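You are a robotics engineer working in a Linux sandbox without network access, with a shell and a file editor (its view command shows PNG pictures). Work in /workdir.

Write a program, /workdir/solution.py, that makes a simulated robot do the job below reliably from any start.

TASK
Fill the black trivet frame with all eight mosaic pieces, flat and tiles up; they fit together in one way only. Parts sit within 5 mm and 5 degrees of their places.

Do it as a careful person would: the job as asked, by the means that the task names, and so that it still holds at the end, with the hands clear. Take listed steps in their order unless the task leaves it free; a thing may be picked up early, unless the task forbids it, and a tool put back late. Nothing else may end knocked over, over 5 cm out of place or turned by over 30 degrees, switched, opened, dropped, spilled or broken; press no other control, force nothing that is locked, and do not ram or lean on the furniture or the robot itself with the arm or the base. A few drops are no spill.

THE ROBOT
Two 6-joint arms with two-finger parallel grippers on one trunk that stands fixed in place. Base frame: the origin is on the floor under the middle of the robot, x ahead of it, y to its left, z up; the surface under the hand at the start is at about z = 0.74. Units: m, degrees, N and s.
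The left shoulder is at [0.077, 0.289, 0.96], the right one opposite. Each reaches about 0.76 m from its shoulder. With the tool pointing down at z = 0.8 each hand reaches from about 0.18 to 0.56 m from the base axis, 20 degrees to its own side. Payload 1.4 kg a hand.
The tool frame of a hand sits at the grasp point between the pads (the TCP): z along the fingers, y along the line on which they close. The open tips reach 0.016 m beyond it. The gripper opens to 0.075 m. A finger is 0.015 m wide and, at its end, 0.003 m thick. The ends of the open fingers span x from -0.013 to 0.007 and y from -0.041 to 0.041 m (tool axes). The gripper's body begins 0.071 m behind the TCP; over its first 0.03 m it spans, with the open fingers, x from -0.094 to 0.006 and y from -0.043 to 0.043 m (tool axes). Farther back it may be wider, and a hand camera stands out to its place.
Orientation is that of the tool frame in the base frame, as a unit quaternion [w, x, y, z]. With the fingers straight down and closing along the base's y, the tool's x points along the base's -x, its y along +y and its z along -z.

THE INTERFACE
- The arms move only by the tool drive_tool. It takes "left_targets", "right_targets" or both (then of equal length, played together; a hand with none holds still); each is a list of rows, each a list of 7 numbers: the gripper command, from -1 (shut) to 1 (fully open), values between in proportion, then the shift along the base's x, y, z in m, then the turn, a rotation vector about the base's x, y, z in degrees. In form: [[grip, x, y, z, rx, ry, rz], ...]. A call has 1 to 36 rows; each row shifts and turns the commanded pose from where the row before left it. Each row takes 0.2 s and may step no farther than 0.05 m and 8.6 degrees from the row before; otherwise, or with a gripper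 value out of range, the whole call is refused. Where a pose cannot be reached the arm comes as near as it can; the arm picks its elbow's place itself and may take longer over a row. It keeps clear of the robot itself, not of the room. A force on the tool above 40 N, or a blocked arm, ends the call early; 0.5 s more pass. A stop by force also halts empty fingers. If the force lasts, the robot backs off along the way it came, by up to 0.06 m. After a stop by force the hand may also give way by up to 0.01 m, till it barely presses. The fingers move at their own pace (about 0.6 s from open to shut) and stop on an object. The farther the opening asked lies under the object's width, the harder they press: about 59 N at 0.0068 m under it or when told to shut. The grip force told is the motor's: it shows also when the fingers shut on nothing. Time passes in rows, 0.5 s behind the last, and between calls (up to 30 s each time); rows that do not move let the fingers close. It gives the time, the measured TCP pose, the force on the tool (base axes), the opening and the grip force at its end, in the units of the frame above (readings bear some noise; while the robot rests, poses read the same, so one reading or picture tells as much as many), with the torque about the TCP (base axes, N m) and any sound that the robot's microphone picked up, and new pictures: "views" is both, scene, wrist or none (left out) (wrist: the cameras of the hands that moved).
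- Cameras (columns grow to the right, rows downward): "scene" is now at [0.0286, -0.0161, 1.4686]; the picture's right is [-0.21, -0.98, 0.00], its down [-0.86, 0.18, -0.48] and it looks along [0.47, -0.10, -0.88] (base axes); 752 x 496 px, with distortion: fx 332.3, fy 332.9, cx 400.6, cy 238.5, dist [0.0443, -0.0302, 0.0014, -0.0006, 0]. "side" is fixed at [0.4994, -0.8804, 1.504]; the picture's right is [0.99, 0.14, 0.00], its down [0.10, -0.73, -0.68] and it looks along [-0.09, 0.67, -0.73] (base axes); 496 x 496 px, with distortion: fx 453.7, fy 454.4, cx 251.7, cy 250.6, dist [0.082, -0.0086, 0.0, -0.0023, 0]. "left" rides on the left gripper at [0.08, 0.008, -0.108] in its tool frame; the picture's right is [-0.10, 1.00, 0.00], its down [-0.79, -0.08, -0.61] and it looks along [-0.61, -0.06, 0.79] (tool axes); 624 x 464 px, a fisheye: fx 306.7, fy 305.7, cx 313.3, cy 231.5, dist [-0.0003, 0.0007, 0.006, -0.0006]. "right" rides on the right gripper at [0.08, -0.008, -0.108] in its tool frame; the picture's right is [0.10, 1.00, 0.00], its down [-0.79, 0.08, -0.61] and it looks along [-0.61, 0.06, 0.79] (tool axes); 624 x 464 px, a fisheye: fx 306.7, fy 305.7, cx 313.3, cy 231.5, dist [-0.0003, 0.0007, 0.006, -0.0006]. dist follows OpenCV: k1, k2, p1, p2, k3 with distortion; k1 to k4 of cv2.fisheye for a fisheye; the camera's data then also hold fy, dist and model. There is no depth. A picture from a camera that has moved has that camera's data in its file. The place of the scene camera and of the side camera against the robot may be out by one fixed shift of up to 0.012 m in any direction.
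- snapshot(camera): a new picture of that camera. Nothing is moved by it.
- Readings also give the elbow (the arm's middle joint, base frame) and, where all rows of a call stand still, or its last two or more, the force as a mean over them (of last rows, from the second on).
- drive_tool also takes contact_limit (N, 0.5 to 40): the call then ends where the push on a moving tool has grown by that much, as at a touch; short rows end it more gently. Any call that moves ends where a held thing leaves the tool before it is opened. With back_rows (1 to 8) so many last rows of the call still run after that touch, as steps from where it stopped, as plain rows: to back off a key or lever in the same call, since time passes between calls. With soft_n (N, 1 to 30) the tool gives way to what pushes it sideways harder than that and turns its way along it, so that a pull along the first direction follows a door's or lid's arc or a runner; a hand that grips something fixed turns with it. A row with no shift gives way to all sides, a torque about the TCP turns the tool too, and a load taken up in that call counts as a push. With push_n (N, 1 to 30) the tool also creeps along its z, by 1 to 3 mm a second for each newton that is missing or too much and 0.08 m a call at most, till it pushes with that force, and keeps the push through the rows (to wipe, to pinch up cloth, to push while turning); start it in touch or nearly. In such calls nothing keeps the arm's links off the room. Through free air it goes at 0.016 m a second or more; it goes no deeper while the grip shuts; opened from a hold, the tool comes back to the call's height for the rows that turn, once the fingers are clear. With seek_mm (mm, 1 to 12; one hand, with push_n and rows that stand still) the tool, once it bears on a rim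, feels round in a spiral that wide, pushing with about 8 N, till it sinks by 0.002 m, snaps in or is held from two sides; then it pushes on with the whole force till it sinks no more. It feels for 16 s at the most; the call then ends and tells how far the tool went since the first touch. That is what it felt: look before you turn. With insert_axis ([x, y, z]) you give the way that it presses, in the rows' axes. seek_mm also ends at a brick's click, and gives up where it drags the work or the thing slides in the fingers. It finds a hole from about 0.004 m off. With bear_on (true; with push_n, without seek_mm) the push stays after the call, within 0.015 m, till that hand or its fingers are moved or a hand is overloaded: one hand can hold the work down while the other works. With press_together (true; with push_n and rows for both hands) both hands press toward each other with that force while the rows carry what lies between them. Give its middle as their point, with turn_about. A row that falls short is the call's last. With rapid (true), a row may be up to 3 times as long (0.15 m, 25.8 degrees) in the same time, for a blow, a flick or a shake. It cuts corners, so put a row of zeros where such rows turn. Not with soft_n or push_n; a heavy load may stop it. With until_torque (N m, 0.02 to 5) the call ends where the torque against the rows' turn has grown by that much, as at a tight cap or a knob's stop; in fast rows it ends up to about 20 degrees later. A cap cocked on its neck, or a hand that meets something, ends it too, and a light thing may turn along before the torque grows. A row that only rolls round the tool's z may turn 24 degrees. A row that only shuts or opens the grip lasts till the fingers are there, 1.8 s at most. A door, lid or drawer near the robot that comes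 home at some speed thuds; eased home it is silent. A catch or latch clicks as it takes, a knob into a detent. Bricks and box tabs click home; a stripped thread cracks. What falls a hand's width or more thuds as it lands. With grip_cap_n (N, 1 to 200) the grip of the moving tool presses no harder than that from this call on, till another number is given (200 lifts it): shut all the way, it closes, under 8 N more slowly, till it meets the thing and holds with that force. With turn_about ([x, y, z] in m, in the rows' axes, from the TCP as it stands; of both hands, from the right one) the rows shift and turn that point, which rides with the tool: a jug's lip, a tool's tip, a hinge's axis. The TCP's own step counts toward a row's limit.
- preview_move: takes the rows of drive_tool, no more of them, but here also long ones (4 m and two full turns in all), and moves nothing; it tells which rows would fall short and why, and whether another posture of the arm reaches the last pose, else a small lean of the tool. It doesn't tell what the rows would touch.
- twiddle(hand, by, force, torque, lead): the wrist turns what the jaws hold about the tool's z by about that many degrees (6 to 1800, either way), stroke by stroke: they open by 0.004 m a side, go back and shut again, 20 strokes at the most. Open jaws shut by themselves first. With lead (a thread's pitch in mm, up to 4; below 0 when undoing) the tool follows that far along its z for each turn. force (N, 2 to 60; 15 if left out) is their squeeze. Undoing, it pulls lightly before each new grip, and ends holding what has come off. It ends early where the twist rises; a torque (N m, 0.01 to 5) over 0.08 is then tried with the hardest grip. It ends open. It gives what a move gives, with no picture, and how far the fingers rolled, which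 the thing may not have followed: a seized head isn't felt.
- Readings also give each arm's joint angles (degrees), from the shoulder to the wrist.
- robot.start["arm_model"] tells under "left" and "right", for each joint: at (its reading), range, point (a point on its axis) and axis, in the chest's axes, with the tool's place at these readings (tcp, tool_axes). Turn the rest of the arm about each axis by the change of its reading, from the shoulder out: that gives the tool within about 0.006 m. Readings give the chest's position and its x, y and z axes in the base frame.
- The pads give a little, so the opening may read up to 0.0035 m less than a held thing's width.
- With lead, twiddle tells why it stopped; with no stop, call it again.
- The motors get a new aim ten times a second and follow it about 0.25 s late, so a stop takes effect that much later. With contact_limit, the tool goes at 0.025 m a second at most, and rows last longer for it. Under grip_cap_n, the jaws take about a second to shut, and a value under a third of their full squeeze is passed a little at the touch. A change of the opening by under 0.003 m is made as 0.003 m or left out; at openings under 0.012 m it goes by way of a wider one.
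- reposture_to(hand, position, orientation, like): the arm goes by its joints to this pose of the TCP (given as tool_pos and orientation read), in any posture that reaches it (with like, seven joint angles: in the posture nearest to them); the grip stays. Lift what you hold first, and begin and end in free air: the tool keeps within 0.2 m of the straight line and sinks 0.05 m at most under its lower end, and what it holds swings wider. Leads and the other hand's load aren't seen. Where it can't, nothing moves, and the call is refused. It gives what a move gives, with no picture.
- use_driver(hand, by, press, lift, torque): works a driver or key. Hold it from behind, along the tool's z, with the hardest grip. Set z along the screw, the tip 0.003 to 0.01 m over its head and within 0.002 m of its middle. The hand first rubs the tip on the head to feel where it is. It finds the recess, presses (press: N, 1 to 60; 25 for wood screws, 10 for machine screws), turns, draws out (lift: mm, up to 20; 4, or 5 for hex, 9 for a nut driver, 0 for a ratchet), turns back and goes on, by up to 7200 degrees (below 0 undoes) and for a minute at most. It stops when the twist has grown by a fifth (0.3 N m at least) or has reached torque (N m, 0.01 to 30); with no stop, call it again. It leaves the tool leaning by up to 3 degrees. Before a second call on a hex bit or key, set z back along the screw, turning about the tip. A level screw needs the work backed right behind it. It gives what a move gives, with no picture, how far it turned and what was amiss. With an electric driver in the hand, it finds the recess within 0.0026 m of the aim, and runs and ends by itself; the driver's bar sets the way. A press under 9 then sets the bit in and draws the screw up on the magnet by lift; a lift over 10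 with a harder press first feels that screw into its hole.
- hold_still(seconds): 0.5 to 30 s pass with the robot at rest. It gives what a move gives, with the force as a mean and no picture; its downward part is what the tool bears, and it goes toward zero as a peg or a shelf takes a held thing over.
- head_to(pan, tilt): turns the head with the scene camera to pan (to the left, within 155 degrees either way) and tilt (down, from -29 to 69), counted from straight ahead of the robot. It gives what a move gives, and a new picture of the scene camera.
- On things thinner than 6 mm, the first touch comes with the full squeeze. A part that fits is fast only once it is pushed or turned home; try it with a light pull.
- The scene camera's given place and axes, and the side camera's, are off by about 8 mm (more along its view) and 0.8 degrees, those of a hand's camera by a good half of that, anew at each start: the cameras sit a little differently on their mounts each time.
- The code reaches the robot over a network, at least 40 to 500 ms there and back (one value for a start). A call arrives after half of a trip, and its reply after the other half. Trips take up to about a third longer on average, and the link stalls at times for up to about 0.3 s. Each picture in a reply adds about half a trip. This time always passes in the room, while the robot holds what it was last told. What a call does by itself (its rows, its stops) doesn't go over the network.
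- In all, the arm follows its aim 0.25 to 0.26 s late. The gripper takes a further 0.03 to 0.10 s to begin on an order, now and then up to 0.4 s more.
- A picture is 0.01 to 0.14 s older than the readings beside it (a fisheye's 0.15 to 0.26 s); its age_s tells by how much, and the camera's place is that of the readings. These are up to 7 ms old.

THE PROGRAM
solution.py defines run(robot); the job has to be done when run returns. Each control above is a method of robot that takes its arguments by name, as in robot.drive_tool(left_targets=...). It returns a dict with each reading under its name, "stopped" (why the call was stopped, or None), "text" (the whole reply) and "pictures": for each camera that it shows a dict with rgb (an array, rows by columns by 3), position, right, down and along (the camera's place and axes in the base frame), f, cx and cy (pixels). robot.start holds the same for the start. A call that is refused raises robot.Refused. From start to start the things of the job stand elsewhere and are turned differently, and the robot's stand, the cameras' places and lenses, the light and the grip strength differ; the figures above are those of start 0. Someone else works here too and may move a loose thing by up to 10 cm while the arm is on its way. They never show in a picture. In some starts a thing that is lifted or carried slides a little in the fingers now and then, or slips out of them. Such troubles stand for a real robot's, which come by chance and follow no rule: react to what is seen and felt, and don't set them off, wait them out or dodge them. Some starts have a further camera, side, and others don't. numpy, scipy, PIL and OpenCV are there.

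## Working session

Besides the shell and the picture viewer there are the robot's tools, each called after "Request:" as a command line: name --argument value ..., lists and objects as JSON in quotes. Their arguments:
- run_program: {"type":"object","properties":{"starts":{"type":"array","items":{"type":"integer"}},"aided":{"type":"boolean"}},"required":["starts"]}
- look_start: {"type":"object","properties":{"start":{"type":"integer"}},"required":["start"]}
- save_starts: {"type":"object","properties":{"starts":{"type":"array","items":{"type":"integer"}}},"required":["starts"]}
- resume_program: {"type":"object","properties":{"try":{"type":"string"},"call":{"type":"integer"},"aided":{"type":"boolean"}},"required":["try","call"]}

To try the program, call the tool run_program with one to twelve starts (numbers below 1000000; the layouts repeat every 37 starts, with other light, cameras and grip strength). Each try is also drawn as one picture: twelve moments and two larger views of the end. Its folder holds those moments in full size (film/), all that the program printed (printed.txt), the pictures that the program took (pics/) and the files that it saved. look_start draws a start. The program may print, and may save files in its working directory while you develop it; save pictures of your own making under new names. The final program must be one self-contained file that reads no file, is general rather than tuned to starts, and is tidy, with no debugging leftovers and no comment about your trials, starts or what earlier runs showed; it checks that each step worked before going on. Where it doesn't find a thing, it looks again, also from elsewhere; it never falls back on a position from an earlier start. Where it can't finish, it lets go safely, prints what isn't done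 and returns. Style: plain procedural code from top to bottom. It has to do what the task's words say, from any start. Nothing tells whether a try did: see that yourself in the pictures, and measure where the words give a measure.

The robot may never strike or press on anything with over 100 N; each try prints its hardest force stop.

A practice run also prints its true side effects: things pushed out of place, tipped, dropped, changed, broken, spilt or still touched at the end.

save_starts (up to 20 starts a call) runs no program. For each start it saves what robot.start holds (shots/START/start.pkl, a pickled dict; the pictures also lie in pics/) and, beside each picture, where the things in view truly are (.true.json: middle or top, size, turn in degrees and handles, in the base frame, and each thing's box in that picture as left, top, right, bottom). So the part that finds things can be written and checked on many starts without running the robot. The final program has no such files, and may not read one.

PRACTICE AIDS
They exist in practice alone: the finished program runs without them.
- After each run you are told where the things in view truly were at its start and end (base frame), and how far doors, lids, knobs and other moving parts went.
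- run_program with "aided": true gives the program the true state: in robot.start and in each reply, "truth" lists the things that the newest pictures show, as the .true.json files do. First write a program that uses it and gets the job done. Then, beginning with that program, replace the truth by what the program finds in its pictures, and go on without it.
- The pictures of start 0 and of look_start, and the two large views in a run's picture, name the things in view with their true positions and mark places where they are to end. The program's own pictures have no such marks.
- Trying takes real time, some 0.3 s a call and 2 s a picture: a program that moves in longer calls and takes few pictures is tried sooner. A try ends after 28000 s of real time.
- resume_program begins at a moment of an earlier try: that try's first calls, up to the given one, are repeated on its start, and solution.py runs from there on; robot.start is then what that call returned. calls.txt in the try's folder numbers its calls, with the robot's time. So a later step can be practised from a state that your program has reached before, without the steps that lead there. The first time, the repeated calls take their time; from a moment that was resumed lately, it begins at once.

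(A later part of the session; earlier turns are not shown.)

```bash
cd /workdir && cat dev/act.py
```

```text
from plan import *
def SAVE(job): pass  # dev
# ---------------------------------------------------------------- the survey

WORK_ZONE = (0.16, 0.86, -0.78, 0.56)


def map_ground(job, view, camera):
    """Notes for each place on the table how far it is from the table's edge and from things that are no part of the job."""
    xs, ys = np.arange(*WORK_ZONE[:2], GROUND_STEP), np.arange(*WORK_ZONE[2:], GROUND_STEP)
    grid = np.stack([*np.meshgrid(xs, ys, indexing="ij"), np.full((len(xs), len(ys)), TABLE_Z)], -1)
    bare = sample(view["table"], project(view, apply(inverse(camera), grid))) > 0.3
    for name, place in job.things.items():
        middles, halves = footprint(name)
        bare |= (np.abs(apply(inverse(place), grid)[..., None, :] - middles) - halves)[..., :2].max(-1).min(-1) < 0.025
    bare = cv2.morphologyEx(bare.astype(np.uint8), cv2.MORPH_CLOSE, np.ones((3, 3)))
    job.ground = cv2.distanceTransform(np.pad(bare, 1), cv2.DIST_L2, 5)[1:-1, 1:-1] * GROUND_STEP
    job.ground_origin = grid[0, 0, :2]


def overviews(job):
    """Views of the table, each with its camera's pose: from the head, from the side, and from both hands."""
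    for arm in job.arms.values():
        park(job, arm)
    for pan in (-12, -35, 12):
        picture = job.robot.head_to(pan=pan, tilt=58)["pictures"]["scene"]
        yield make_view(picture), camera_pose(picture)
    if "side" in job.robot.start["pictures"]:
        picture = job.robot.snapshot(camera="side")["pictures"]["side"]
        yield make_view(picture), camera_pose(picture)
    for arm in job.arms.values():
        for way in np.radians([30, -5, -40]) * arm.side:
            spot = arm.axis + [0.36 * np.cos(way), 0.36 * np.sin(way), TABLE_Z + 0.2]
            travel(job, arm, pose(spot, tool_turn(way, np.radians(10))))
            yield hand_view(job, arm), true_tool(arm) @ arm.mount
        park(job, arm)


def survey(job):
    """Draws the map anew: finds the frame with what is in it, and the loose pieces."""
    tray = {n: job.things[n] for n in ["frame"] + job.placed if n in job.things}
    scores = {n: 0.5 for n in ["frame"] + PIECES if n not in job.placed}
    sure = {n: (0.66 if n == "frame" else 0.74) + 0.03 * job.losses for n in scores}
    job.things, job.checked, job.ground = dict(tray), set(), None
    for view, camera in overviews(job):
        for name in [n for n in scores if scores[n] < sure[n]]:
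            if name in tray:
                found = match(view, camera, tray, tray[name], 0.15, np.radians(np.arange(-40, 41, 8)), 0.006)[1]
                score, found = match(view, camera, found, found[name], 0.008, np.radians(np.arange(-6, 7, 2)), 0.002)
                score += 0.15
            else:
                score, found = search(view, camera, name, WORK_ZONE)
            if score > scores[name]:
                LOG("survey", name, "%.2f" % score, found[name][:2, 3] * 100, "%.0f" % np.degrees(yaw_of(found[name])))
                scores[name] = score
                job.things.update(found)
        if job.ground is None:
            map_ground(job, view, camera)
        if all(scores[n] >= sure[n] for n in scores):
            break
    if "frame" not in job.things:
        raise Trouble("the frame is nowhere to be seen")
    job.askew = {n for n in scores if n in PIECES and n in job.things and over_frame(job, n)}
    job.stale = False


def nearest_arm(job, name):
    return min(job.arms.values(), key=lambda arm: distance_from(arm, job.things[name]))


def inspect(job, name, height=0.1):
    """Looks at a thing from close by with the nearer hand; returns that arm."""
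    arm, place = nearest_arm(job, name), job.things[name]
    call_on(job, arm)
    arm.opening = OPEN_WIDTH
    way, lean = np.arctan2(*(place[:3, 3] - arm.axis)[[1, 0]]), 0.15 + 0.3 * ramp(distance_from(arm, place), 0.45, 0.65)
    travel(job, arm, pose([*place[:2, 3], TABLE_Z + height], tool_turn(way, lean)))
    sight(job, arm, name, 0.05)
    return arm


def sight(job, arm, name, reach=0.012):
    """Looks with the hand's camera, wider and wider till this thing is made out."""
    if name in look(job, arm, reach):
        return
    if name == "frame":
        if any(name in look(job, arm, span) for span in (0.05, 0.13)):
            return
    else:
        if name in job.askew and see_askew(job, arm, name, reach):
            return
        x, y = job.things[name][:2, 3]
        score, found = search(arm.view, true_tool(arm) @ arm.mount, name, (x - 0.16, x + 0.16, y - 0.16, y + 0.16))
        job.things.update(found if score > 0.45 else {})
        if name in look(job, arm) or see_askew(job, arm, name, 0.015):
            return
    job.stale = True
    job.losses += 1
    raise Trouble("lost sight of " + name)


def see_askew(job, arm, name, reach):
    """Measures in the hand's last view a piece that may lie at any height and slant; tells whether it was made out."""
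    camera, others, last = true_tool(arm) @ arm.mount, others_than(job, name), job.things[name]
    slack, best = {"camera": FIXED, name: ANYHOW}, (0, last)
    slants = [np.zeros(3)] + [s * a for s in (0.13, 0.3) for a in AXES]
    guesses = [last] + [pose([*last[:2, 3], TABLE_Z + height], turn(slant) @ turn(UP * yaw_of(last)))
                        for slant in slants for height in (0.008, 0.016, 0.024)]
    for guess in guesses:
        score, found = 1.0, {name: guess}
        if guess is not last:
            score, found = match(arm.view, camera, found, flat(guess[:3, 3], 0), reach + 0.015,
                                 np.radians(np.arange(-15, 16, 5)), 0.002)
        if score > 0.35:
            _, found, quality = fit(arm.view, camera, found, slack, others)
            count, share = quality[name]
            best = max(best, (share * (count >= 15), found[name]), key=lambda b: b[0])
        if best[0] > 0.85:
            break
    LOG("askew", name, "%.2f" % best[0], "heights", heights(name, best[1]) * 1e3)
    if best[0] > 0.65:
        job.things[name] = best[1]
        job.askew.add(name)
    return best[0] > 0.65


# ---------------------------------------------------------------- taking and setting down

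def carried(arm):
    return true_tool(arm) @ arm.hold


def check_hold(job, arm):
    """Makes sure that the piece is still in the fingers."""
    if arm.width < arm.gripped - 0.004:
        name, job.stale = arm.held, True
        let_go(job, arm)
        raise Trouble(name + " slipped out of the fingers")


def let_go(job, arm):
    """Opens the fingers a little and draws the hand up."""
    job.things[arm.held], arm.held = carried(arm), None
    set_opening(job, arm, min(arm.gripped + 0.01, OPEN_WIDTH))
    rise(job, arm, 0.045)


def pick(job, name, choice):
    """Grips the piece and lifts it; returns the choice of grip and route as it stands after a close look."""
    arm, (grips, widths, _) = choice.arm, GRIPS[name]
    call_on(job, arm)
    arm.opening = OPEN_WIDTH
    travel(job, arm, shifted(job.things[name] @ grips[choice.grip], UP * 0.07))
    sight(job, arm, name, 0.05)
    choice = plan(job, name, [arm.hand])
    if choice is None:
        raise Trouble("no grip on " + name)
    grip, width = grips[choice.grip], widths[choice.grip]
    job.shunned[name, arm.hand][choice.grip] += 0.7
    arm.opening = width + 0.016
    travel(job, arm, shifted(job.things[name] @ grip, UP * 0.024))
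    for _ in range(4):
        sight(job, arm, name)
        goal = job.things[name] @ grip
        miss = gap(goal, true_tool(arm))
        LOG("  pick miss", miss * UNITS)
        if np.linalg.norm(miss[:2]) > 0.03 or np.linalg.norm(miss[3:]) > 0.3:
            raise Trouble(name + " is no longer where it was")
        if np.linalg.norm(miss[:2]) < 0.006 and np.linalg.norm(miss[3:]) < 0.06:
            break
        steer(job, arm, shifted(goal, UP * 0.018), tries=1)
    steer(job, arm, shifted(goal, UP * 0.012), tries=1)
    steer(job, arm, goal, across=0.002, upright=0.0012, contact_limit=14)
    miss = gap(inverse(job.things[name] @ grip) @ true_tool(arm) @ pose(TIP), pose(TIP))
    LOG("  at grasp", miss * UNITS)
    arm.hold = inverse(grip @ nudged(pose(TIP), miss * [1, 0, 1, 0, 1, 0]) @ pose(-TIP))
    set_opening(job, arm, 0)
    arm.held, arm.gripped = name, width
    if abs(arm.width + 0.001 - width) > 0.003:
        let_go(job, arm)
        raise Trouble("missed the grip on " + name)
    job.askew.discard(name)
    rise(job, arm, 0.025)
    check_hold(job, arm)
    look(job, arm)
    return choice


def set_down(job, arm, spot):
    """Lays the held piece on the table."""
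    travel(job, arm, shifted(spot, UP * 0.034) @ inverse(arm.hold))
    check_hold(job, arm)
    before = job.things["frame"]
    look(job, arm, 0.04)
    check_hold(job, arm)
    spot = shifted(spot, gap(job.things["frame"], before)[:3])
    if room_at(job, arm.held, apply(spot, CELLS[arm.held])).min() < 0.015:
        raise Trouble("the spot for " + arm.held + " is taken")
    steer(job, arm, shifted(spot, UP * 0.01) @ inverse(arm.hold), tries=1, contact_limit=14)
    steer(job, arm, shifted(spot, -UP * 0.002) @ inverse(arm.hold), across=1, upright=0.002, tries=2, contact_limit=12)
    name = arm.held
    LOG("  set down", heights(name, carried(arm)) * 1e3)
    let_go(job, arm)
    job.things[name] = flat([*job.things[name][:2, 3], TABLE_Z], yaw_of(job.things[name]))
    job.checked.discard(name)
    look(job, arm)


def put_aside(job, arm):
    """Lays the held piece on the handiest free spot."""
    spots, against = free_spots(job, arm.held)
    costs = reach_cost(arm, spots @ inverse(arm.hold)) + against
    if not np.isfinite(costs).any():
        raise Trouble("no free spot for " + arm.held)
    set_down(job, arm, spots[costs.argmin()])


# ---------------------------------------------------------------- pushing a piece

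def push(job, arm, name, costs_of):
    """Pushes a piece from the side with the shut fingertips."""
    arm.opening = 0
    tool, stroke = choose_push(job, arm, name, costs_of)
    for _ in range(3):
        travel(job, arm, shifted(tool, UP * 0.055))
        sight(job, arm, name)
        tool, stroke = choose_push(job, arm, name, costs_of)
        if np.linalg.norm(gap(tool, true_tool(arm))[3:]) < 0.35:
            break
    before = job.things[name]
    travel(job, arm, shifted(tool, UP * 0.022))
    sight(job, arm, name)
    tool = shifted(tool, gap(job.things[name], before)[:3])
    steer(job, arm, shifted(tool, UP * 0.012), tries=1)
    steer(job, arm, tool, across=0.002, upright=0.0012, contact_limit=14)
    if np.linalg.norm(gap(tool, true_tool(arm))[:3]) > 0.006:
        rise(job, arm, 0.045)
        raise Trouble("the fingertips do not get beside " + name)
    LOG("  push", name, "at", gap(true_tool(arm), tool) * UNITS, "by", stroke * 1e3, "tool z", tool[:3, 2] * 100)
    move(job, arm, shifted(arm.command, stroke), pace=0.006, contact_limit=25)
    LOG("  pushed", gap(true_tool(arm), tool) * UNITS)
    rise(job, arm, 0.045)
    job.things[name] = shifted(job.things[name], 0.6 * stroke)


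def drag(job, name):
    """Slides a piece that cannot be gripped where it lies to a better place."""
    arm = inspect(job, name)
    if plan(job, name) is None:
        push(job, arm, name, into_reach)
        sight(job, arm, name, 0.05)


# ---------------------------------------------------------------- seating a piece

HOVER_H, BESIDE_H = 0.030, 0.019


def side_gaps(job, name, cells):
    """The gaps between cells at these places in the frame and each cell of the other pieces in it."""
    others = np.concatenate([in_frame(job, n, job.things[n]) for n in job.placed if n != name] + [np.ones((1, 2))])
    return np.abs(cells[..., None, :] - others).max(-1) - 2 * PIECE_HALF


def rim_gap(cells):
    return POCKET_HALF - PIECE_HALF - np.abs(cells).max()


def entry_of(job, name):
    """The pose in the frame, near the seat, at which the piece passes its neighbours most freely, and the gap there."""
    line = np.arange(-0.009, 0.0091, 0.00025)
    shifts = np.stack(np.meshgrid(line, line), -1).reshape(-1, 1, 2)
    options = []
    for yaw in np.radians(np.arange(-3, 3.1, 1)):
        gaps = side_gaps(job, name, (CELLS[name] @ turn(UP * yaw).T + HOME[name])[:, :2] + shifts)
        risk = np.exp(-gaps / 0.001).sum((1, 2)) + (shifts ** 2).sum((1, 2)) / 0.012 ** 2 + (yaw / 0.08) ** 2
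        i = risk.argmin()
        options.append((risk[i], flat(HOME[name] + np.r_[shifts[i, 0], 0], yaw), gaps[i].min()))
    return min(options, key=lambda option: option[0])[1:]


def watch(job, arm, reach=0.012):
    """Looks at the held piece and the frame; returns the piece's cells in the frame and their heights."""
    check_hold(job, arm)
    sight(job, arm, "frame", reach)
    check_hold(job, arm)
    place = carried(arm)
    return in_frame(job, arm.held, place), heights(arm.held, place)


def hold_at(job, arm, place, height, **options):
    """Brings the held piece to a pose in the frame at this height."""
    steer(job, arm, job.things["frame"] @ shifted(place, UP * height) @ inverse(arm.hold), **options)


def enter(job, arm):
    """Lowers the held piece between its neighbours, to just above the rim."""
    name = arm.held
    travel(job, arm, job.things["frame"] @ shifted(entry_of(job, name)[0], UP * 0.036) @ inverse(arm.hold))
    cells, levels = watch(job, arm, 0.05)
    for attempt in range(30):
        entry, room = entry_of(job, name)
        free = side_gaps(job, name, cells).min()
        off = gap(carried(arm), job.things["frame"] @ entry)
        LOG("  enter", attempt, "free %.1f of %.1f" % (min(free, 1) * 1e3, min(room, 1) * 1e3), "off", off * UNITS, "levels", levels * 1e3)
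        if levels.max() < 0.0222 and free > -0.001:
            return
        aimed = free > min(0.0018, room - 0.0006) and np.linalg.norm(off[:2]) < 0.006 and np.ptp(levels) < 0.0025
        if aimed:
            lower(job, arm, levels.mean() - BESIDE_H)
        else:
            if levels.min() < 0.026:
                rise(job, arm, HOVER_H - levels.min())
            hold_at(job, arm, entry, HOVER_H, across=max(0.0005, min(room, 0.003) / 2), upright=0.002)
        cells, levels = watch(job, arm)
    raise Trouble(name + " does not pass its neighbours")


def home_in(job, arm):
    """Pushes the held piece in from over the rim and lowers it as far as the fingers can go."""
    name = arm.held
    target = pose(HOME[name] + 0.0018 * inward_of(name))
    cells, levels = in_frame(job, name, carried(arm)), heights(name, carried(arm))
    for attempt in range(12):
        off = np.abs(cells - apply(target, CELLS[name])[:, :2]).max()
        fingers = apply(true_tool(arm), finger_points(arm.gripped, arm.gripped + 0.01))
        depth = min(levels.min() - FLOOR_H, headroom(fingers, {n: job.things[n] for n in ["frame"] + job.placed}))
        LOG("  home", attempt, "rim %.1f off %.1f depth %.1f" % (rim_gap(cells) * 1e3, off * 1e3, depth * 1e3), "levels", levels * 1e3)
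        inside = levels.max() < FRAME_H - 0.002
        if not inside and (rim_gap(cells) < 0.0011 - 0.0001 * attempt or off > 0.0022 + 0.0002 * attempt):
            if levels.min() < 0.0165:
                rise(job, arm, BESIDE_H - levels.min())
            hold_at(job, arm, target, BESIDE_H, across=0.001, upright=0.0015, tries=3, contact_limit=15)
        elif depth > 0.002:
            lower(job, arm, depth)
        else:
            return
        cells, levels = watch(job, arm)
    raise Trouble(name + " does not get past the rim")


def off_seat(job, name, place):
    return np.abs(in_frame(job, name, place) - SOLVED[name][:, :2]).max()


def see_seated(job, arm, name):
    """Tells whether the hand's last view shows the piece flat in its seat, and enters its place if so."""
    camera, guess = true_tool(arm) @ arm.mount, {name: seat_of(job.things["frame"], name)}
    guess = match(arm.view, camera, guess, guess[name], 0.006, np.radians([-3, 0, 3]), 0.0015)[1]
    _, found, quality = fit(arm.view, camera, guess, {"camera": FIXED, name: ON_TABLE}, others_than(job, name))
    cells, (count, share) = in_frame(job, name, found[name]), quality[name]
    LOG("  seated?", name, "%d/%.2f rim %.1f side %.1f off %.1f" % (count, share, rim_gap(cells) * 1e3, min(side_gaps(job, name, cells).min(), 0.099) * 1e3, off_seat(job, name, found[name]) * 1e3))
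    if count < 15 or share < 0.72 or rim_gap(cells) < -0.0015 or off_seat(job, name, found[name]) > 0.009:
        return False
    job.things.update(found)
    return True


def review(job, arm, names):
    """Sorts these pieces by the hand's last view into those in their seats and those askew; returns those made out."""
    seen = []
    for name in names:
        if see_seated(job, arm, name) or see_askew(job, arm, name, 0.005):
            place = job.things[name]
            job.placed = [n for n in job.placed if n != name]
            if heights(name, place).max() < FLOOR_H + 0.003 and off_seat(job, name, place) < 0.009:
                job.things[name] = flat([*place[:2, 3], TABLE_Z + FLOOR_H], yaw_of(place))
                job.askew.discard(name)
                job.placed.append(name)
            seen.append(name)
    return seen


def seat(job, arm):
    """Puts the held piece in its place and checks that it lies there."""
    name = arm.held
    enter(job, arm)
    home_in(job, arm)
    let_go(job, arm)
    job.things[name] = flat([*job.things[name][:2, 3], TABLE_Z + FLOOR_H], yaw_of(job.things[name]))
    job.askew.add(name)
    sight(job, arm, "frame")
    review(job, arm, [name])


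def review_all(job):
    """Looks over all that is in the frame; tells whether each piece was made out."""
    left = [n for n in ORDER if n in job.placed or n in job.askew]
    for height in (0.09, 0.06, 0.12):
        if left:
            seen = review(job, inspect(job, "frame", height), left)
            left = [n for n in left if n not in seen]
    return not left


def nudge(job, name):
    """Pushes a piece that lies on the rim or on a neighbour toward its seat, so that it drops in."""
    review_all(job)
    if name not in job.placed:
        arm = inspect(job, name, 0.06)
        review(job, arm, [name])
    if name not in job.placed:
        push(job, arm, name, onto_seat)
        sight(job, arm, "frame")
        review(job, arm, [name])


# ---------------------------------------------------------------- the job

MOST_STEPS, MOST_TROUBLES = 90, 25


def begin(robot):
    job = SimpleNamespace(robot=robot, arms={h: make_arm(robot.start, h) for h in HANDS}, things={}, placed=[],
                          checked=set(), askew=set(), stale=True, turned=False, losses=0, done=False,
                          nudges=dict.fromkeys(PIECES, 0),
                          shunned={(n, h): np.zeros(len(GRIPS[n][0])) for n in PIECES for h in HANDS})
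    take_reply(job, robot.start)
    for arm in job.arms.values():
        calibrate(job, arm)
    return job


def bring(job, name):
    """Takes a piece one step nearer to its seat."""
    if name not in job.things:
        job.stale = True
        job.losses += 1
        raise Trouble(name + " is nowhere to be seen")
    if name in job.askew and off_seat(job, name, job.things[name]) < 0.015 and job.nudges[name] < 3:
        job.nudges[name] += 1
        nudge(job, name)
        return
    job.nudges[name] = 0
    choice = plan(job, name)
    if choice is None:
        drag(job, name)
        return
    choice = pick(job, name, choice)
    if choice.spot is None:
        seat(job, choice.arm)
    else:
        set_down(job, choice.arm, choice.spot)


def step(job):
    """Does the next thing that the job needs."""
    holding = [arm for arm in job.arms.values() if arm.held]
    left = [n for n in ORDER if n not in job.placed]
    if holding:
        put_aside(job, holding[0])
    elif job.stale:
        survey(job)
    elif not job.turned:
        inspect(job, "frame")
        choose_quarter(job)
        job.turned = True
    elif left:
        bring(job, left[0])
    else:
        job.done = review_all(job) and len(job.placed) == len(PIECES)


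def withdraw(job):
    """Lays down whatever is still held and takes both hands clear."""
    for arm in job.arms.values():
        if arm.held:
            try:
                put_aside(job, arm)
            except Trouble:
                if arm.held:
                    lower(job, arm, headroom(apply(carried(arm), CELLS[arm.held]), others_than(job, arm.held)))
                    let_go(job, arm)
        park(job, arm)


def run(robot):
    job, troubles = begin(robot), 0
    for _ in range(MOST_STEPS):
        try:
            step(job)
        except (Trouble, robot.Refused) as trouble:
            print("Trouble:", trouble)
            troubles += 1
        SAVE(job)
        if job.done or troubles > MOST_TROUBLES:
            break
    withdraw(job)
    missing = [n for n in ORDER if n not in job.placed]
    if missing:
        print("Not done: these pieces are not in their seats:", ", ".join(missing))
    elif job.done:
        print("Done: all eight pieces lie in the frame.")
    else:
        print("All eight pieces were put in, but the last check did not make out each of them.")
```

```bash
cd /workdir && cat dev/vis.py
```

```text
import cv2
import numpy as np
from scipy.spatial.transform import Rotation

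# ---------------------------------------------------------------- the mosaic

TILING = ["red    red    red    grey   grey   grey",
          "red    yellow yellow grey   teal   grey",
          "red    yellow orange orange teal   teal",
          "blue   orange orange teal   teal   green",
          "blue   orange white  green  green  green",
          "blue   blue   white  white  white  green"]
TINT = {"red": (0.89, -0.11), "yellow": (0.17, -0.96), "orange": (0.49, -0.73), "blue": (-0.49, 0.45),
        "teal": (-0.94, 0.03), "green": (-0.42, -0.55), "grey": (-0.07, 0.05), "white": (0.0, 0.0)}
TABLE_TINT = np.array([-0.08, -0.11])
PIECES = list(TINT)
TABLE_Z = 0.74
PITCH, TILE_HALF, PIECE_HALF, PIECE_H, BASE_H = 0.026, 0.0114, 0.0125, 0.016, 0.013
FOOT_HALF, FOOT_H = 0.0122, 0.0012
FRAME_HALF, POCKET_HALF, LIP_HALF, FRAME_H, FLOOR_H = 0.0865, 0.0785, 0.0791, 0.0153, 0.008
TILE_TOP, OUTLINE, BRINK, INNER, FOOT, LESSER, DARK = range(7)
WIDTHS = (5, 3, 2, 1.2, 0.7)
MARKS = {}  # dev
AXES = np.array([[1.0, 0, 0], [0, 1, 0], [-1, 0, 0], [0, -1, 0]])
UP = np.array([0.0, 0, 1])

SOLVED = {n: np.array([[(2.5 - r) * PITCH, (2.5 - c) * PITCH, 0.0] for r, row in enumerate(TILING)
                       for c, word in enumerate(row.split()) if word == n]) for n in PIECES}
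HOME = {n: (c.min(0) + c.max(0)) / 2 for n, c in SOLVED.items()}
CELLS = {n: SOLVED[n] - HOME[n] for n in PIECES}


# ---------------------------------------------------------------- poses

def turn(vector):
    return Rotation.from_rotvec(vector).as_matrix()


def turn_of(rotation):
    return Rotation.from_matrix(rotation).as_rotvec()


def pose(position, rotation=np.eye(3)):
    result = np.eye(4)
    result[:3, :3], result[:3, 3] = rotation, position
    return result


def flat(position, yaw):
    return pose(position, turn(UP * yaw))


def yaw_of(t):
    return np.arctan2(t[1, 0] - t[0, 1], t[0, 0] + t[1, 1])


def tilt_of(t):
    return np.degrees(np.arccos(np.clip(t[2, 2], -1, 1)))


def wrap(angle):
    return (angle + np.pi) % (2 * np.pi) - np.pi


def inverse(t):
    return np.linalg.inv(t)


def apply(t, points):
    return points @ t[:3, :3].T + t[:3, 3]


def nudged(t, step):
    """The pose shifted by step[:3] and turned about its own origin by step[3:]."""
    return pose(t[:3, 3] + step[:3], turn(step[3:]) @ t[:3, :3])


def gap(a, b):
    """The step that nudges pose b onto pose a."""
    return np.r_[a[:3, 3] - b[:3, 3], turn_of(a[:3, :3] @ b[:3, :3].T)]


def ramp(x, low, high):
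    return np.clip((x - low) / (high - low), 0, 1)


# ---------------------------------------------------------------- pictures

def camera_pose(picture):
    axes = np.stack([picture["right"], picture["down"], picture["along"]], 1)
    return pose(picture["position"], Rotation.from_matrix(axes).as_matrix())


def project(view, points):
    """Pixels of points given in the camera's frame."""
    x, y, z = points[..., 0], points[..., 1], points[..., 2]
    k = view["dist"]
    if view["model"] == "fisheye":
        r = np.hypot(x, y) + 1e-12
        a = np.arctan2(r, z)
        a2 = a * a
        scale = a * (1 + a2 * (k[0] + a2 * (k[1] + a2 * (k[2] + a2 * k[3])))) / r
        u, v = x * scale, y * scale
    else:
        z = np.maximum(z, 1e-3)
        x, y = x / z, y / z
        r2 = np.minimum(x * x + y * y, 2.5)
        scale = 1 + r2 * (k[0] + r2 * (k[1] + r2 * k[4]))
        u = x * scale + 2 * k[2] * x * y + k[3] * (r2 + 2 * x * x)
        v = y * scale + k[2] * (r2 + 2 * y * y) + 2 * k[3] * x * y
    return np.stack([view["f"] * u + view["cx"], view["fy"] * v + view["cy"]], -1)


def sample(image, pixels, outside=0.0):
    """The image's values at these pixels, interpolated."""
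    count = pixels[..., 0].size
    grid = np.zeros((count // 1024 + 1, 1024, 2), np.float32)
    grid.reshape(-1, 2)[:count] = pixels.reshape(-1, 2)
    values = cv2.remap(image, grid, None, cv2.INTER_LINEAR, borderValue=outside)
    return values.reshape(-1, *image.shape[2:])[:count].reshape(pixels.shape[:-1] + image.shape[2:])


def make_view(picture, hidden=None):
    """A picture with its colours measured against those of the table top."""
    view = dict(picture)
    smooth = cv2.GaussianBlur(picture["rgb"].astype(np.float32), (0, 0), 0.7)
    logs = np.log(cv2.GaussianBlur(smooth, (0, 0), 0.8) + 8)
    tint = np.stack([logs[..., 0] - logs[..., 1], logs[..., 2] - logs[..., 1]], -1)
    light = logs.mean(-1)
    rows, columns = np.indices(light.shape)
    clear = np.ones(light.shape, np.uint8)
    if picture["model"] == "fisheye":
        clear[np.hypot(columns - picture["cx"], rows - picture["cy"]) > 325] = 0
    if hidden is not None:
        clear[hidden > 0] = 0
    clear = cv2.erode(clear, np.ones((5, 5)), borderValue=0).astype(np.float32)
    green = -tint.sum(-1)
    table = (clear > 0) & (green > 0.1) & (green < 0.45) & (np.abs(tint[..., 0] + 0.06) < 0.2) & (light > 3.8)
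    base = np.median(tint[table], 0) if table.any() else TABLE_TINT
    tint = tint - base + TABLE_TINT
    table = ramp(np.linalg.norm(tint - TABLE_TINT, axis=-1), 0.11, 0.05).astype(np.float32) * clear
    level = np.median(light[table > 0.5]) if table.max() > 0.5 else np.median(light)
    weight = cv2.blur(table, (61, 61))
    local = (cv2.blur(table * (light - level), (61, 61))) / (weight + 0.03)
    view.update(smooth=smooth, tint=tint.astype(np.float32), light=light - level - local, table=table, clear=clear)
    return view


def likeness(view, name):
    """How well each pixel suits the colour of this thing, from 0 to 1."""
    tint, light = view["tint"], view["light"]
    strength = np.linalg.norm(tint, axis=-1)
    if name == "frame":
        result = ramp(strength, 0.16, 0.1) * (1 - view["table"])
        if view["model"] != "fisheye":
            result *= ramp(light, -0.15, -0.45)
    elif name == "white":
        result = ramp(strength, 0.11, 0.06) * ramp(light, 0.05, 0.3)
    elif name == "grey":
        result = ramp(np.linalg.norm(tint - TINT[name], axis=-1), 0.085, 0.04) * ramp(light, -0.75, -0.45)
    else:
        aim = np.array(TINT[name]) / np.linalg.norm(TINT[name])
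        least = 0.2 if name == "green" else 0.13
        result = ramp(tint @ aim / (strength + 1e-6), 0.95, 0.985) * ramp(strength, least, least + 0.12)
    return (result * view["clear"]).astype(np.float32)


# ---------------------------------------------------------------- finding things

def probes(name, eye):
    """Points in a thing's own frame that should show its colour, and points around it that should not."""
    if name == "frame":
        rim = [(FRAME_HALF * a + spot * b, a) for a, b in zip(AXES, np.roll(AXES, 1, 0))
               for spot in np.linspace(-0.08, 0.08, 12)]
        return (np.array([p - 0.004 * a + FRAME_H * UP for p, a in rim]),
                np.array([p + 0.005 * a + FRAME_H * UP * (eye @ a < FRAME_HALF) for p, a in rim]))
    cells = CELLS[name]
    corners = 0.006 * (AXES + np.roll(AXES, 1, 0))
    inside = (cells[:, None] + corners).reshape(-1, 3)
    outside = np.array([c + far * a + aside * b for c in cells for a, b in zip(AXES, np.roll(AXES, 1, 0))
                        for far, aside in ((0.0185, 0), (0.024, -0.007), (0.024, 0.007))
                        if not has_cell(name, c + PITCH * a)])
    return inside + PIECE_H * UP, outside + PIECE_H * UP


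def match(view, camera, things, pivot, reach, yaws, step):
    """Shifts and turns a group of things in the plane of the pose pivot till their colours fit: (score, things)."""
    line = np.arange(-round(reach / step), round(reach / step) + 1) * step
    shifts = np.stack([*np.meshgrid(line, line), np.zeros((len(line), len(line)))], -1).reshape(-1, 1, 3)
    scores, weights = np.zeros((2, len(yaws), len(shifts)))
    for name, place in things.items():
        like = likeness(view, name)
        around = view["table"] if name == "frame" else view["clear"] - like
        inside, outside = probes(name, apply(inverse(place), camera[:3, 3]))
        points, n = apply(inverse(pivot) @ place, np.r_[inside, outside]), len(inside)
        for k, yaw in enumerate(yaws):
            pixels = project(view, apply(inverse(camera) @ pivot, shifts + points @ turn(UP * yaw).T))
            seen = sample(view["clear"], pixels)
            own = sample(like, pixels[:, :n]).sum(1)
            other = (sample(around, pixels[:, n:]).sum(1) + 0.5) / (seen[:, n:].sum(1) + 1)
            scores[k] += own * other
            weights[k] += seen[:, :n].sum(1) + 0.1 * n
    scores = scores / weights - 0.02 * (np.linalg.norm(shifts[:, 0], axis=1) / max(reach, 0.02)) ** 2
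    k, i = np.unravel_index(scores.argmax(), scores.shape)
    moved = pivot @ flat(shifts[i, 0], yaws[k]) @ inverse(pivot)
    return scores[k, i], {n: moved @ t for n, t in things.items()}


def has_cell(name, point):
    return np.linalg.norm(CELLS[name] - point, axis=1).min() < 0.001


def piece_edges(name):
    """Points on the level edges of a piece's tiles and base: (points, directions, outward normals, kinds)."""
    edges = []
    for cell in CELLS[name]:
        for outward, along in zip(AXES, np.roll(AXES, 1, 0)):
            lines = [(TILE_HALF, PIECE_H, TILE_TOP), (TILE_HALF, BASE_H, LESSER)]
            if not has_cell(name, cell + PITCH * outward):
                lines += [(PIECE_HALF, BASE_H, LESSER), (FOOT_HALF, FOOT_H, FOOT)]
            edges += [(cell + half * outward + spot * along + height * UP, along, outward, kind)
                      for half, height, kind in lines for spot in (-0.007, 0, 0.007)]
    return tuple(np.array(column) for column in zip(*edges))


def frame_edges(eye):
    """The same for those top edges of the frame's walls that stand out as seen from eye."""
    edges = []
    for outward, along in zip(AXES, np.roll(AXES, 1, 0)):
        beyond = eye @ outward - FRAME_HALF
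        lines = [(FRAME_HALF, 1, OUTLINE)] if beyond < 0 else [(FRAME_HALF, 1, BRINK)] if beyond > 0.08 * eye[2] else []
        if beyond < -0.3 * eye[2]:
            lines.append((LIP_HALF, -1, INNER))
        edges += [(half * outward + spot * along + FRAME_H * UP, along, sign * outward, kind)
                  for half, sign, kind in lines for spot in np.linspace(-1, 1, 24) * (half - 0.005)]
    return tuple(np.array(column) for column in zip(*edges))


def boxes_of(name, as_seen=False):
    """A thing as boxes in its own frame: (middles, half sizes); as_seen leaves out what its rounded edges lack."""
    if name == "frame":
        wall = (FRAME_HALF - (LIP_HALF if as_seen else POCKET_HALF)) / 2
        across = np.abs(AXES) * wall + np.abs(np.roll(AXES, 1, 0)) * FRAME_HALF
        return AXES * (FRAME_HALF - wall) + UP * FRAME_H / 2, across + UP * FRAME_H / 2
    sizes = [(FOOT_HALF, BASE_H), (TILE_HALF, PIECE_H)] if as_seen else [(PIECE_HALF, PIECE_H)]
    boxes = [(cell + UP * height / 2, [half, half, height / 2]) for half, height in sizes for cell in CELLS[name]]
    return tuple(np.array(column) for column in zip(*boxes))


def covered(points, eye, things):
    """Which of the points these things hide from the eye."""
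    result = np.zeros(len(points), bool)
    for name, place in things.items():
        middles, halves = boxes_of(name, as_seen=True)
        start = apply(inverse(place), points)[:, None]
        ray = apply(inverse(place), eye) - start + 1e-12
        low, high = (middles - halves - start) / ray, (middles + halves - start) / ray
        enter, leave = np.minimum(low, high).max(-1), np.maximum(low, high).min(-1)
        result |= ((enter < leave) & (leave > 0) & (enter < 1)).any(1)
    return result


def edges_across(view, pixels, normals, span, kinds):
    """The picture's edges along each normal within span pixels: their offsets and their strengths from 0 to 1."""
    steps = np.arange(-np.ceil(span) - 2, np.ceil(span) + 2.1, 0.5)
    sideways = normals[:, ::-1] * [1, -1] * np.where(np.isin(kinds, (OUTLINE, BRINK, INNER)), 1.8, 0.9)[:, None]
    line = pixels[:, None] + normals[:, None] * steps[:, None]
    colours = sum(sample(view["smooth"], line + s * sideways[:, None]) for s in range(-3, 4)) / 7
    change = colours[:, 4:-2] - colours[:, 2:-4]
    slope = np.linalg.norm(change, axis=-1)
    slope[kinds == DARK] = np.maximum(0.5 * change[kinds == DARK].sum(-1), 0)
    walls = np.isin(kinds, (BRINK, INNER))
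    slope[walls] = np.maximum(-0.6 * change[walls].sum(-1), 0)
    left, middle, right = slope[:, :-2], slope[:, 1:-1], slope[:, 2:]
    light = np.log(colours.mean(-1) + 3)
    offsets = (steps[4:-4] + 0.25 * np.clip((left - right) / np.minimum(left - 2 * middle + right, -1e-6), -1, 1)
               - 0.3 * (light[:, 2:-6] - light[:, 6:-2]))
    strengths = (middle >= left) * (middle > right) * (middle > 2.5) * middle ** 2 / (middle ** 2 + 7 ** 2)
    green = np.log(colours + 8) @ np.float32([-0.5, 1, -0.5])
    leaves = np.maximum(ramp(green[:, 8:] - green[:, :-8], 0.025, 0.06), ramp(light[:, 8:] - light[:, :-8], 0.5, 0.7))
    strengths[kinds == OUTLINE] *= leaves[kinds == OUTLINE]
    return offsets, strengths


def linearise(view, camera, points, tangents, outward):
    """Pixels of edge points, the edges' normals in the picture, and pixels along these per metre that a point moves."""
    local = apply(inverse(camera), points)
    pixels = project(view, local)
    jacobian = (project(view, local[:, None] + 1e-5 * camera[:3, :3]) - pixels[:, None]) / 1e-5
    normals = np.einsum("ni,nij->nj", tangents, jacobian)[:, ::-1] * [1, -1]
    normals /= np.linalg.norm(normals, axis=1, keepdims=True)
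    gain = np.einsum("nij,nj->ni", jacobian, normals)
    sign = np.sign((gain * outward).sum(1))[:, None]
    return pixels, normals * sign, gain * sign


def edge_step(rows, offsets, strengths, stiffness, pull, widths):
    """The step that brings the model's edges onto the nearest in the picture, held by springs to the pull."""
    step = np.zeros(len(pull))
    for width in widths:
        weights = strengths * np.exp(-0.5 * ((offsets - (rows @ step)[:, None]) / width) ** 2)
        total = weights.sum(1) + 1e-9
        trust = total / (total + 0.2) / max(width, 1.0) ** 2
        step = np.linalg.solve(rows.T * trust @ rows + np.diag(stiffness),
                               rows.T @ (trust * (weights * offsets).sum(1) / total) + stiffness * pull)
    return step


def agreement(offsets, strengths):
    """For each edge point, how closely a clear edge of the picture lies on it, from 0 to 1."""
    return (ramp(strengths, 0.1, 0.4) * ramp(np.abs(offsets), 1.2, 0.6)).max(1)


def fit(view, camera, things, slack, others=None, widths=WIDTHS):
    """Moves the camera and the things till their edges lie on the picture's.

    slack gives, for each of them, how far it may be off (shifts and turns in base axes). Returns the camera,
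    the things, and for each thing the number of main edge points in view and the share of them that fit."""
    names = list(things)
    poses = [camera] + [things[n] for n in names]
    priors = list(poses)
    stiffness = 1 / np.concatenate([slack["camera"]] + [slack[n] for n in names]) ** 2
    quality = {n: (0, 0.0) for n in names}
    for width in (*widths, widths[-1]):
        eye = poses[0][:3, 3]
        placed = {**(others or {}), **dict(zip(names, poses[1:]))}
        parts = []
        for i, name in enumerate(names, 1):
            place = poses[i]
            points, tangents, outward, kinds = (frame_edges(apply(inverse(place), eye)) if name == "frame"
                                                else PIECE_EDGES[name])
            points, tangents, outward = apply(place, points), tangents @ place[:3, :3].T, outward @ place[:3, :3].T
            pixels, normals, gain = linearise(view, poses[0], points, tangents, outward)
            good = (sample(view["clear"], pixels) > 0.99) & ((gain * outward).sum(1) > 200)
            near = {n: t for n, t in placed.items() if np.linalg.norm((t - place)[:3, 3]) < 0.16}
            good[good] = ~covered((points + 0.0002 * (outward + place[:3, 2]))[good], eye, near)
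            near.pop(name)
            good[good] = ~covered((points + 0.002 * outward * (kinds == OUTLINE)[:, None])[good], eye, near)
            main = kinds[good] <= BRINK
            if not main.any():
                continue
            offsets, strengths = edges_across(view, pixels[good], normals[good], 2.5 * width + 1, kinds[good])
            quality[name] = (int(main.sum()), float(agreement(offsets, strengths)[main].mean()))
            MARKS[name] = (pixels[good], normals[good], offsets, strengths, kinds[good])  # dev
            rows = np.zeros((good.sum(), 6 * len(poses)))
            rows[:, :6] = -np.c_[gain, np.cross(points - eye, gain)][good]
            rows[:, 6 * i:6 * i + 6] = np.c_[gain, np.cross(points - place[:3, 3], gain)][good]
            weights = np.where((kinds[good] == LESSER) & (width < 1.5), 0.3, 1)
            parts.append((rows, offsets, strengths * weights[:, None]))
        if not parts:
            break
        pull = np.concatenate([gap(a, b) for a, b in zip(priors, poses)])
        step = edge_step(*map(np.concatenate, zip(*parts)), stiffness, pull, [width] * 5)
        poses = [nudged(t, s) for t, s in zip(poses, step.reshape(-1, 6))]
    return poses[0], dict(zip(names, poses[1:])), quality


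PIECE_EDGES = {n: piece_edges(n) for n in PIECES}


def search(view, camera, name, zone):
    """Looks for a thing lying on the table in a zone (x from, to, y from, to): (score, {name: pose})."""
    xs, ys = np.arange(zone[0], zone[1], 0.004), np.arange(zone[2], zone[3], 0.004)
    grid = np.stack([*np.meshgrid(xs, ys, indexing="ij"), np.full((len(xs), len(ys)), TABLE_Z + PIECE_H)], -1)
    like = sample(likeness(view, name), project(view, apply(inverse(camera), grid)))
    size = 12 if name == "frame" else 5
    blob = cv2.GaussianBlur(like, (0, 0), size) - 1.5 * cv2.GaussianBlur(like, (0, 0), 2.2 * size)
    tops = np.argwhere((blob >= cv2.dilate(blob, np.ones((11, 11)))) & (blob > 0.01))
    found = [(0.0, {})]
    for i, j in sorted(tops, key=lambda t: -blob[t[0], t[1]])[:5]:
        yaws = np.radians(np.arange(-45, 45, 5) if name == "frame" else np.arange(0, 360, 10))
        place = pose([xs[i], ys[j], TABLE_Z])
        place = match(view, camera, {name: place}, place, 0.024, yaws, 0.004)[1][name]
        found.append(match(view, camera, {name: place}, place, 0.004, np.radians(np.arange(-6, 7, 2)), 0.001))
    return max(found, key=lambda f: f[0])


# ---------------------------------------------------------------- the hand's own outline

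FINGER_TIP = np.array([0.0056, 0.0026, 0.0161])
FINGER_OUTSIDE = np.array([[0.0056, 0.0033, 0.0152], [0.0056, 0.0081, -0.0114], [0.0056, 0.0234, -0.0476],
                           [0.0056, 0.0242, -0.0645]])
FINGER_INSIDE = np.array([[-0.0086, 0.0004, 0.0132], [-0.0236, 0.0008, -0.0039], [-0.0531, 0.0027, -0.0369]])
PALM = np.array([[0.0056, -0.065, -0.06], [0.0056, 0, -0.06], [0.0056, 0.065, -0.06], [0.0056, 0.07, -0.16],
                 [0.0056, -0.07, -0.16]])


def gripper_mask(picture, mount, width):
    """The part of a hand camera's picture that the gripper takes up."""
    mask = np.zeros(picture["rgb"].shape[:2], np.uint8)
    finger = np.r_[[[-0.07, 0.002, -0.058]], FINGER_INSIDE[::-1], [[-0.003, 0, 0.015], FINGER_TIP], FINGER_OUTSIDE]
    for outline in [PALM] + [(finger + [0, width / 2, 0]) * [1, side, 1] for side in (-1, 1)]:
        cv2.fillPoly(mask, [np.round(project(picture, apply(inverse(mount), outline))).astype(np.int32)], 1)
    return mask


def fit_mount(picture, mount, width):
    """The hand camera's true pose in the tool frame, from the open fingers' outline, and the share of it that fits."""
    view = make_view(picture)
    parts = [(FINGER_TIP, [0, 1, 0], [0, 0, 1])] * 3
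    for line, normal in ((FINGER_OUTSIDE, [0, 1, 0]), (FINGER_INSIDE, [0, -1, 0])):
        for a, b in zip(line[:-1], line[1:]):
            parts += [(a + t * (b - a), b - a, normal) for t in np.arange(0.1, 0.95, 0.004 / np.linalg.norm(b - a))]
    points, tangents, outward = np.array(parts, float).transpose(1, 0, 2)
    points, tangents, outward = (np.r_[v, v * [1, -1, 1]] for v in (points + [0, width / 2, 0], tangents, outward))
    line = np.arange(-0.0144, 0.0145, 0.0012)
    shifts = np.stack(np.meshgrid(line, line, line), -1).reshape(-1, 1, 3)
    normals = linearise(view, mount, points, tangents, outward)[1]
    pixels = project(view, apply(inverse(mount), points - shifts))
    contrast = np.linalg.norm(sample(view["smooth"], pixels + 2 * normals)
                              - sample(view["smooth"], pixels - 2 * normals), axis=-1)
    found = nudged(mount, np.r_[shifts[np.minimum(contrast, 50).mean(1).argmax(), 0], 0, 0, 0])
    stiffness = 1 / np.array([0.01] * 3 + [0.006] * 3) ** 2
    for width in (2.0, 1.2, 0.7, 0.7):
        pixels, normals, gain = linearise(view, found, points, tangents, outward)
        offsets, strengths = edges_across(view, pixels, normals, 2.5 * width + 1, np.full(len(points), DARK))
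        rows = -np.c_[gain, np.cross(points - found[:3, 3], gain)]
        found = nudged(found, edge_step(rows, offsets, strengths, stiffness, gap(mount, found), [width] * 5))
    return found, agreement(offsets, strengths).mean()
```

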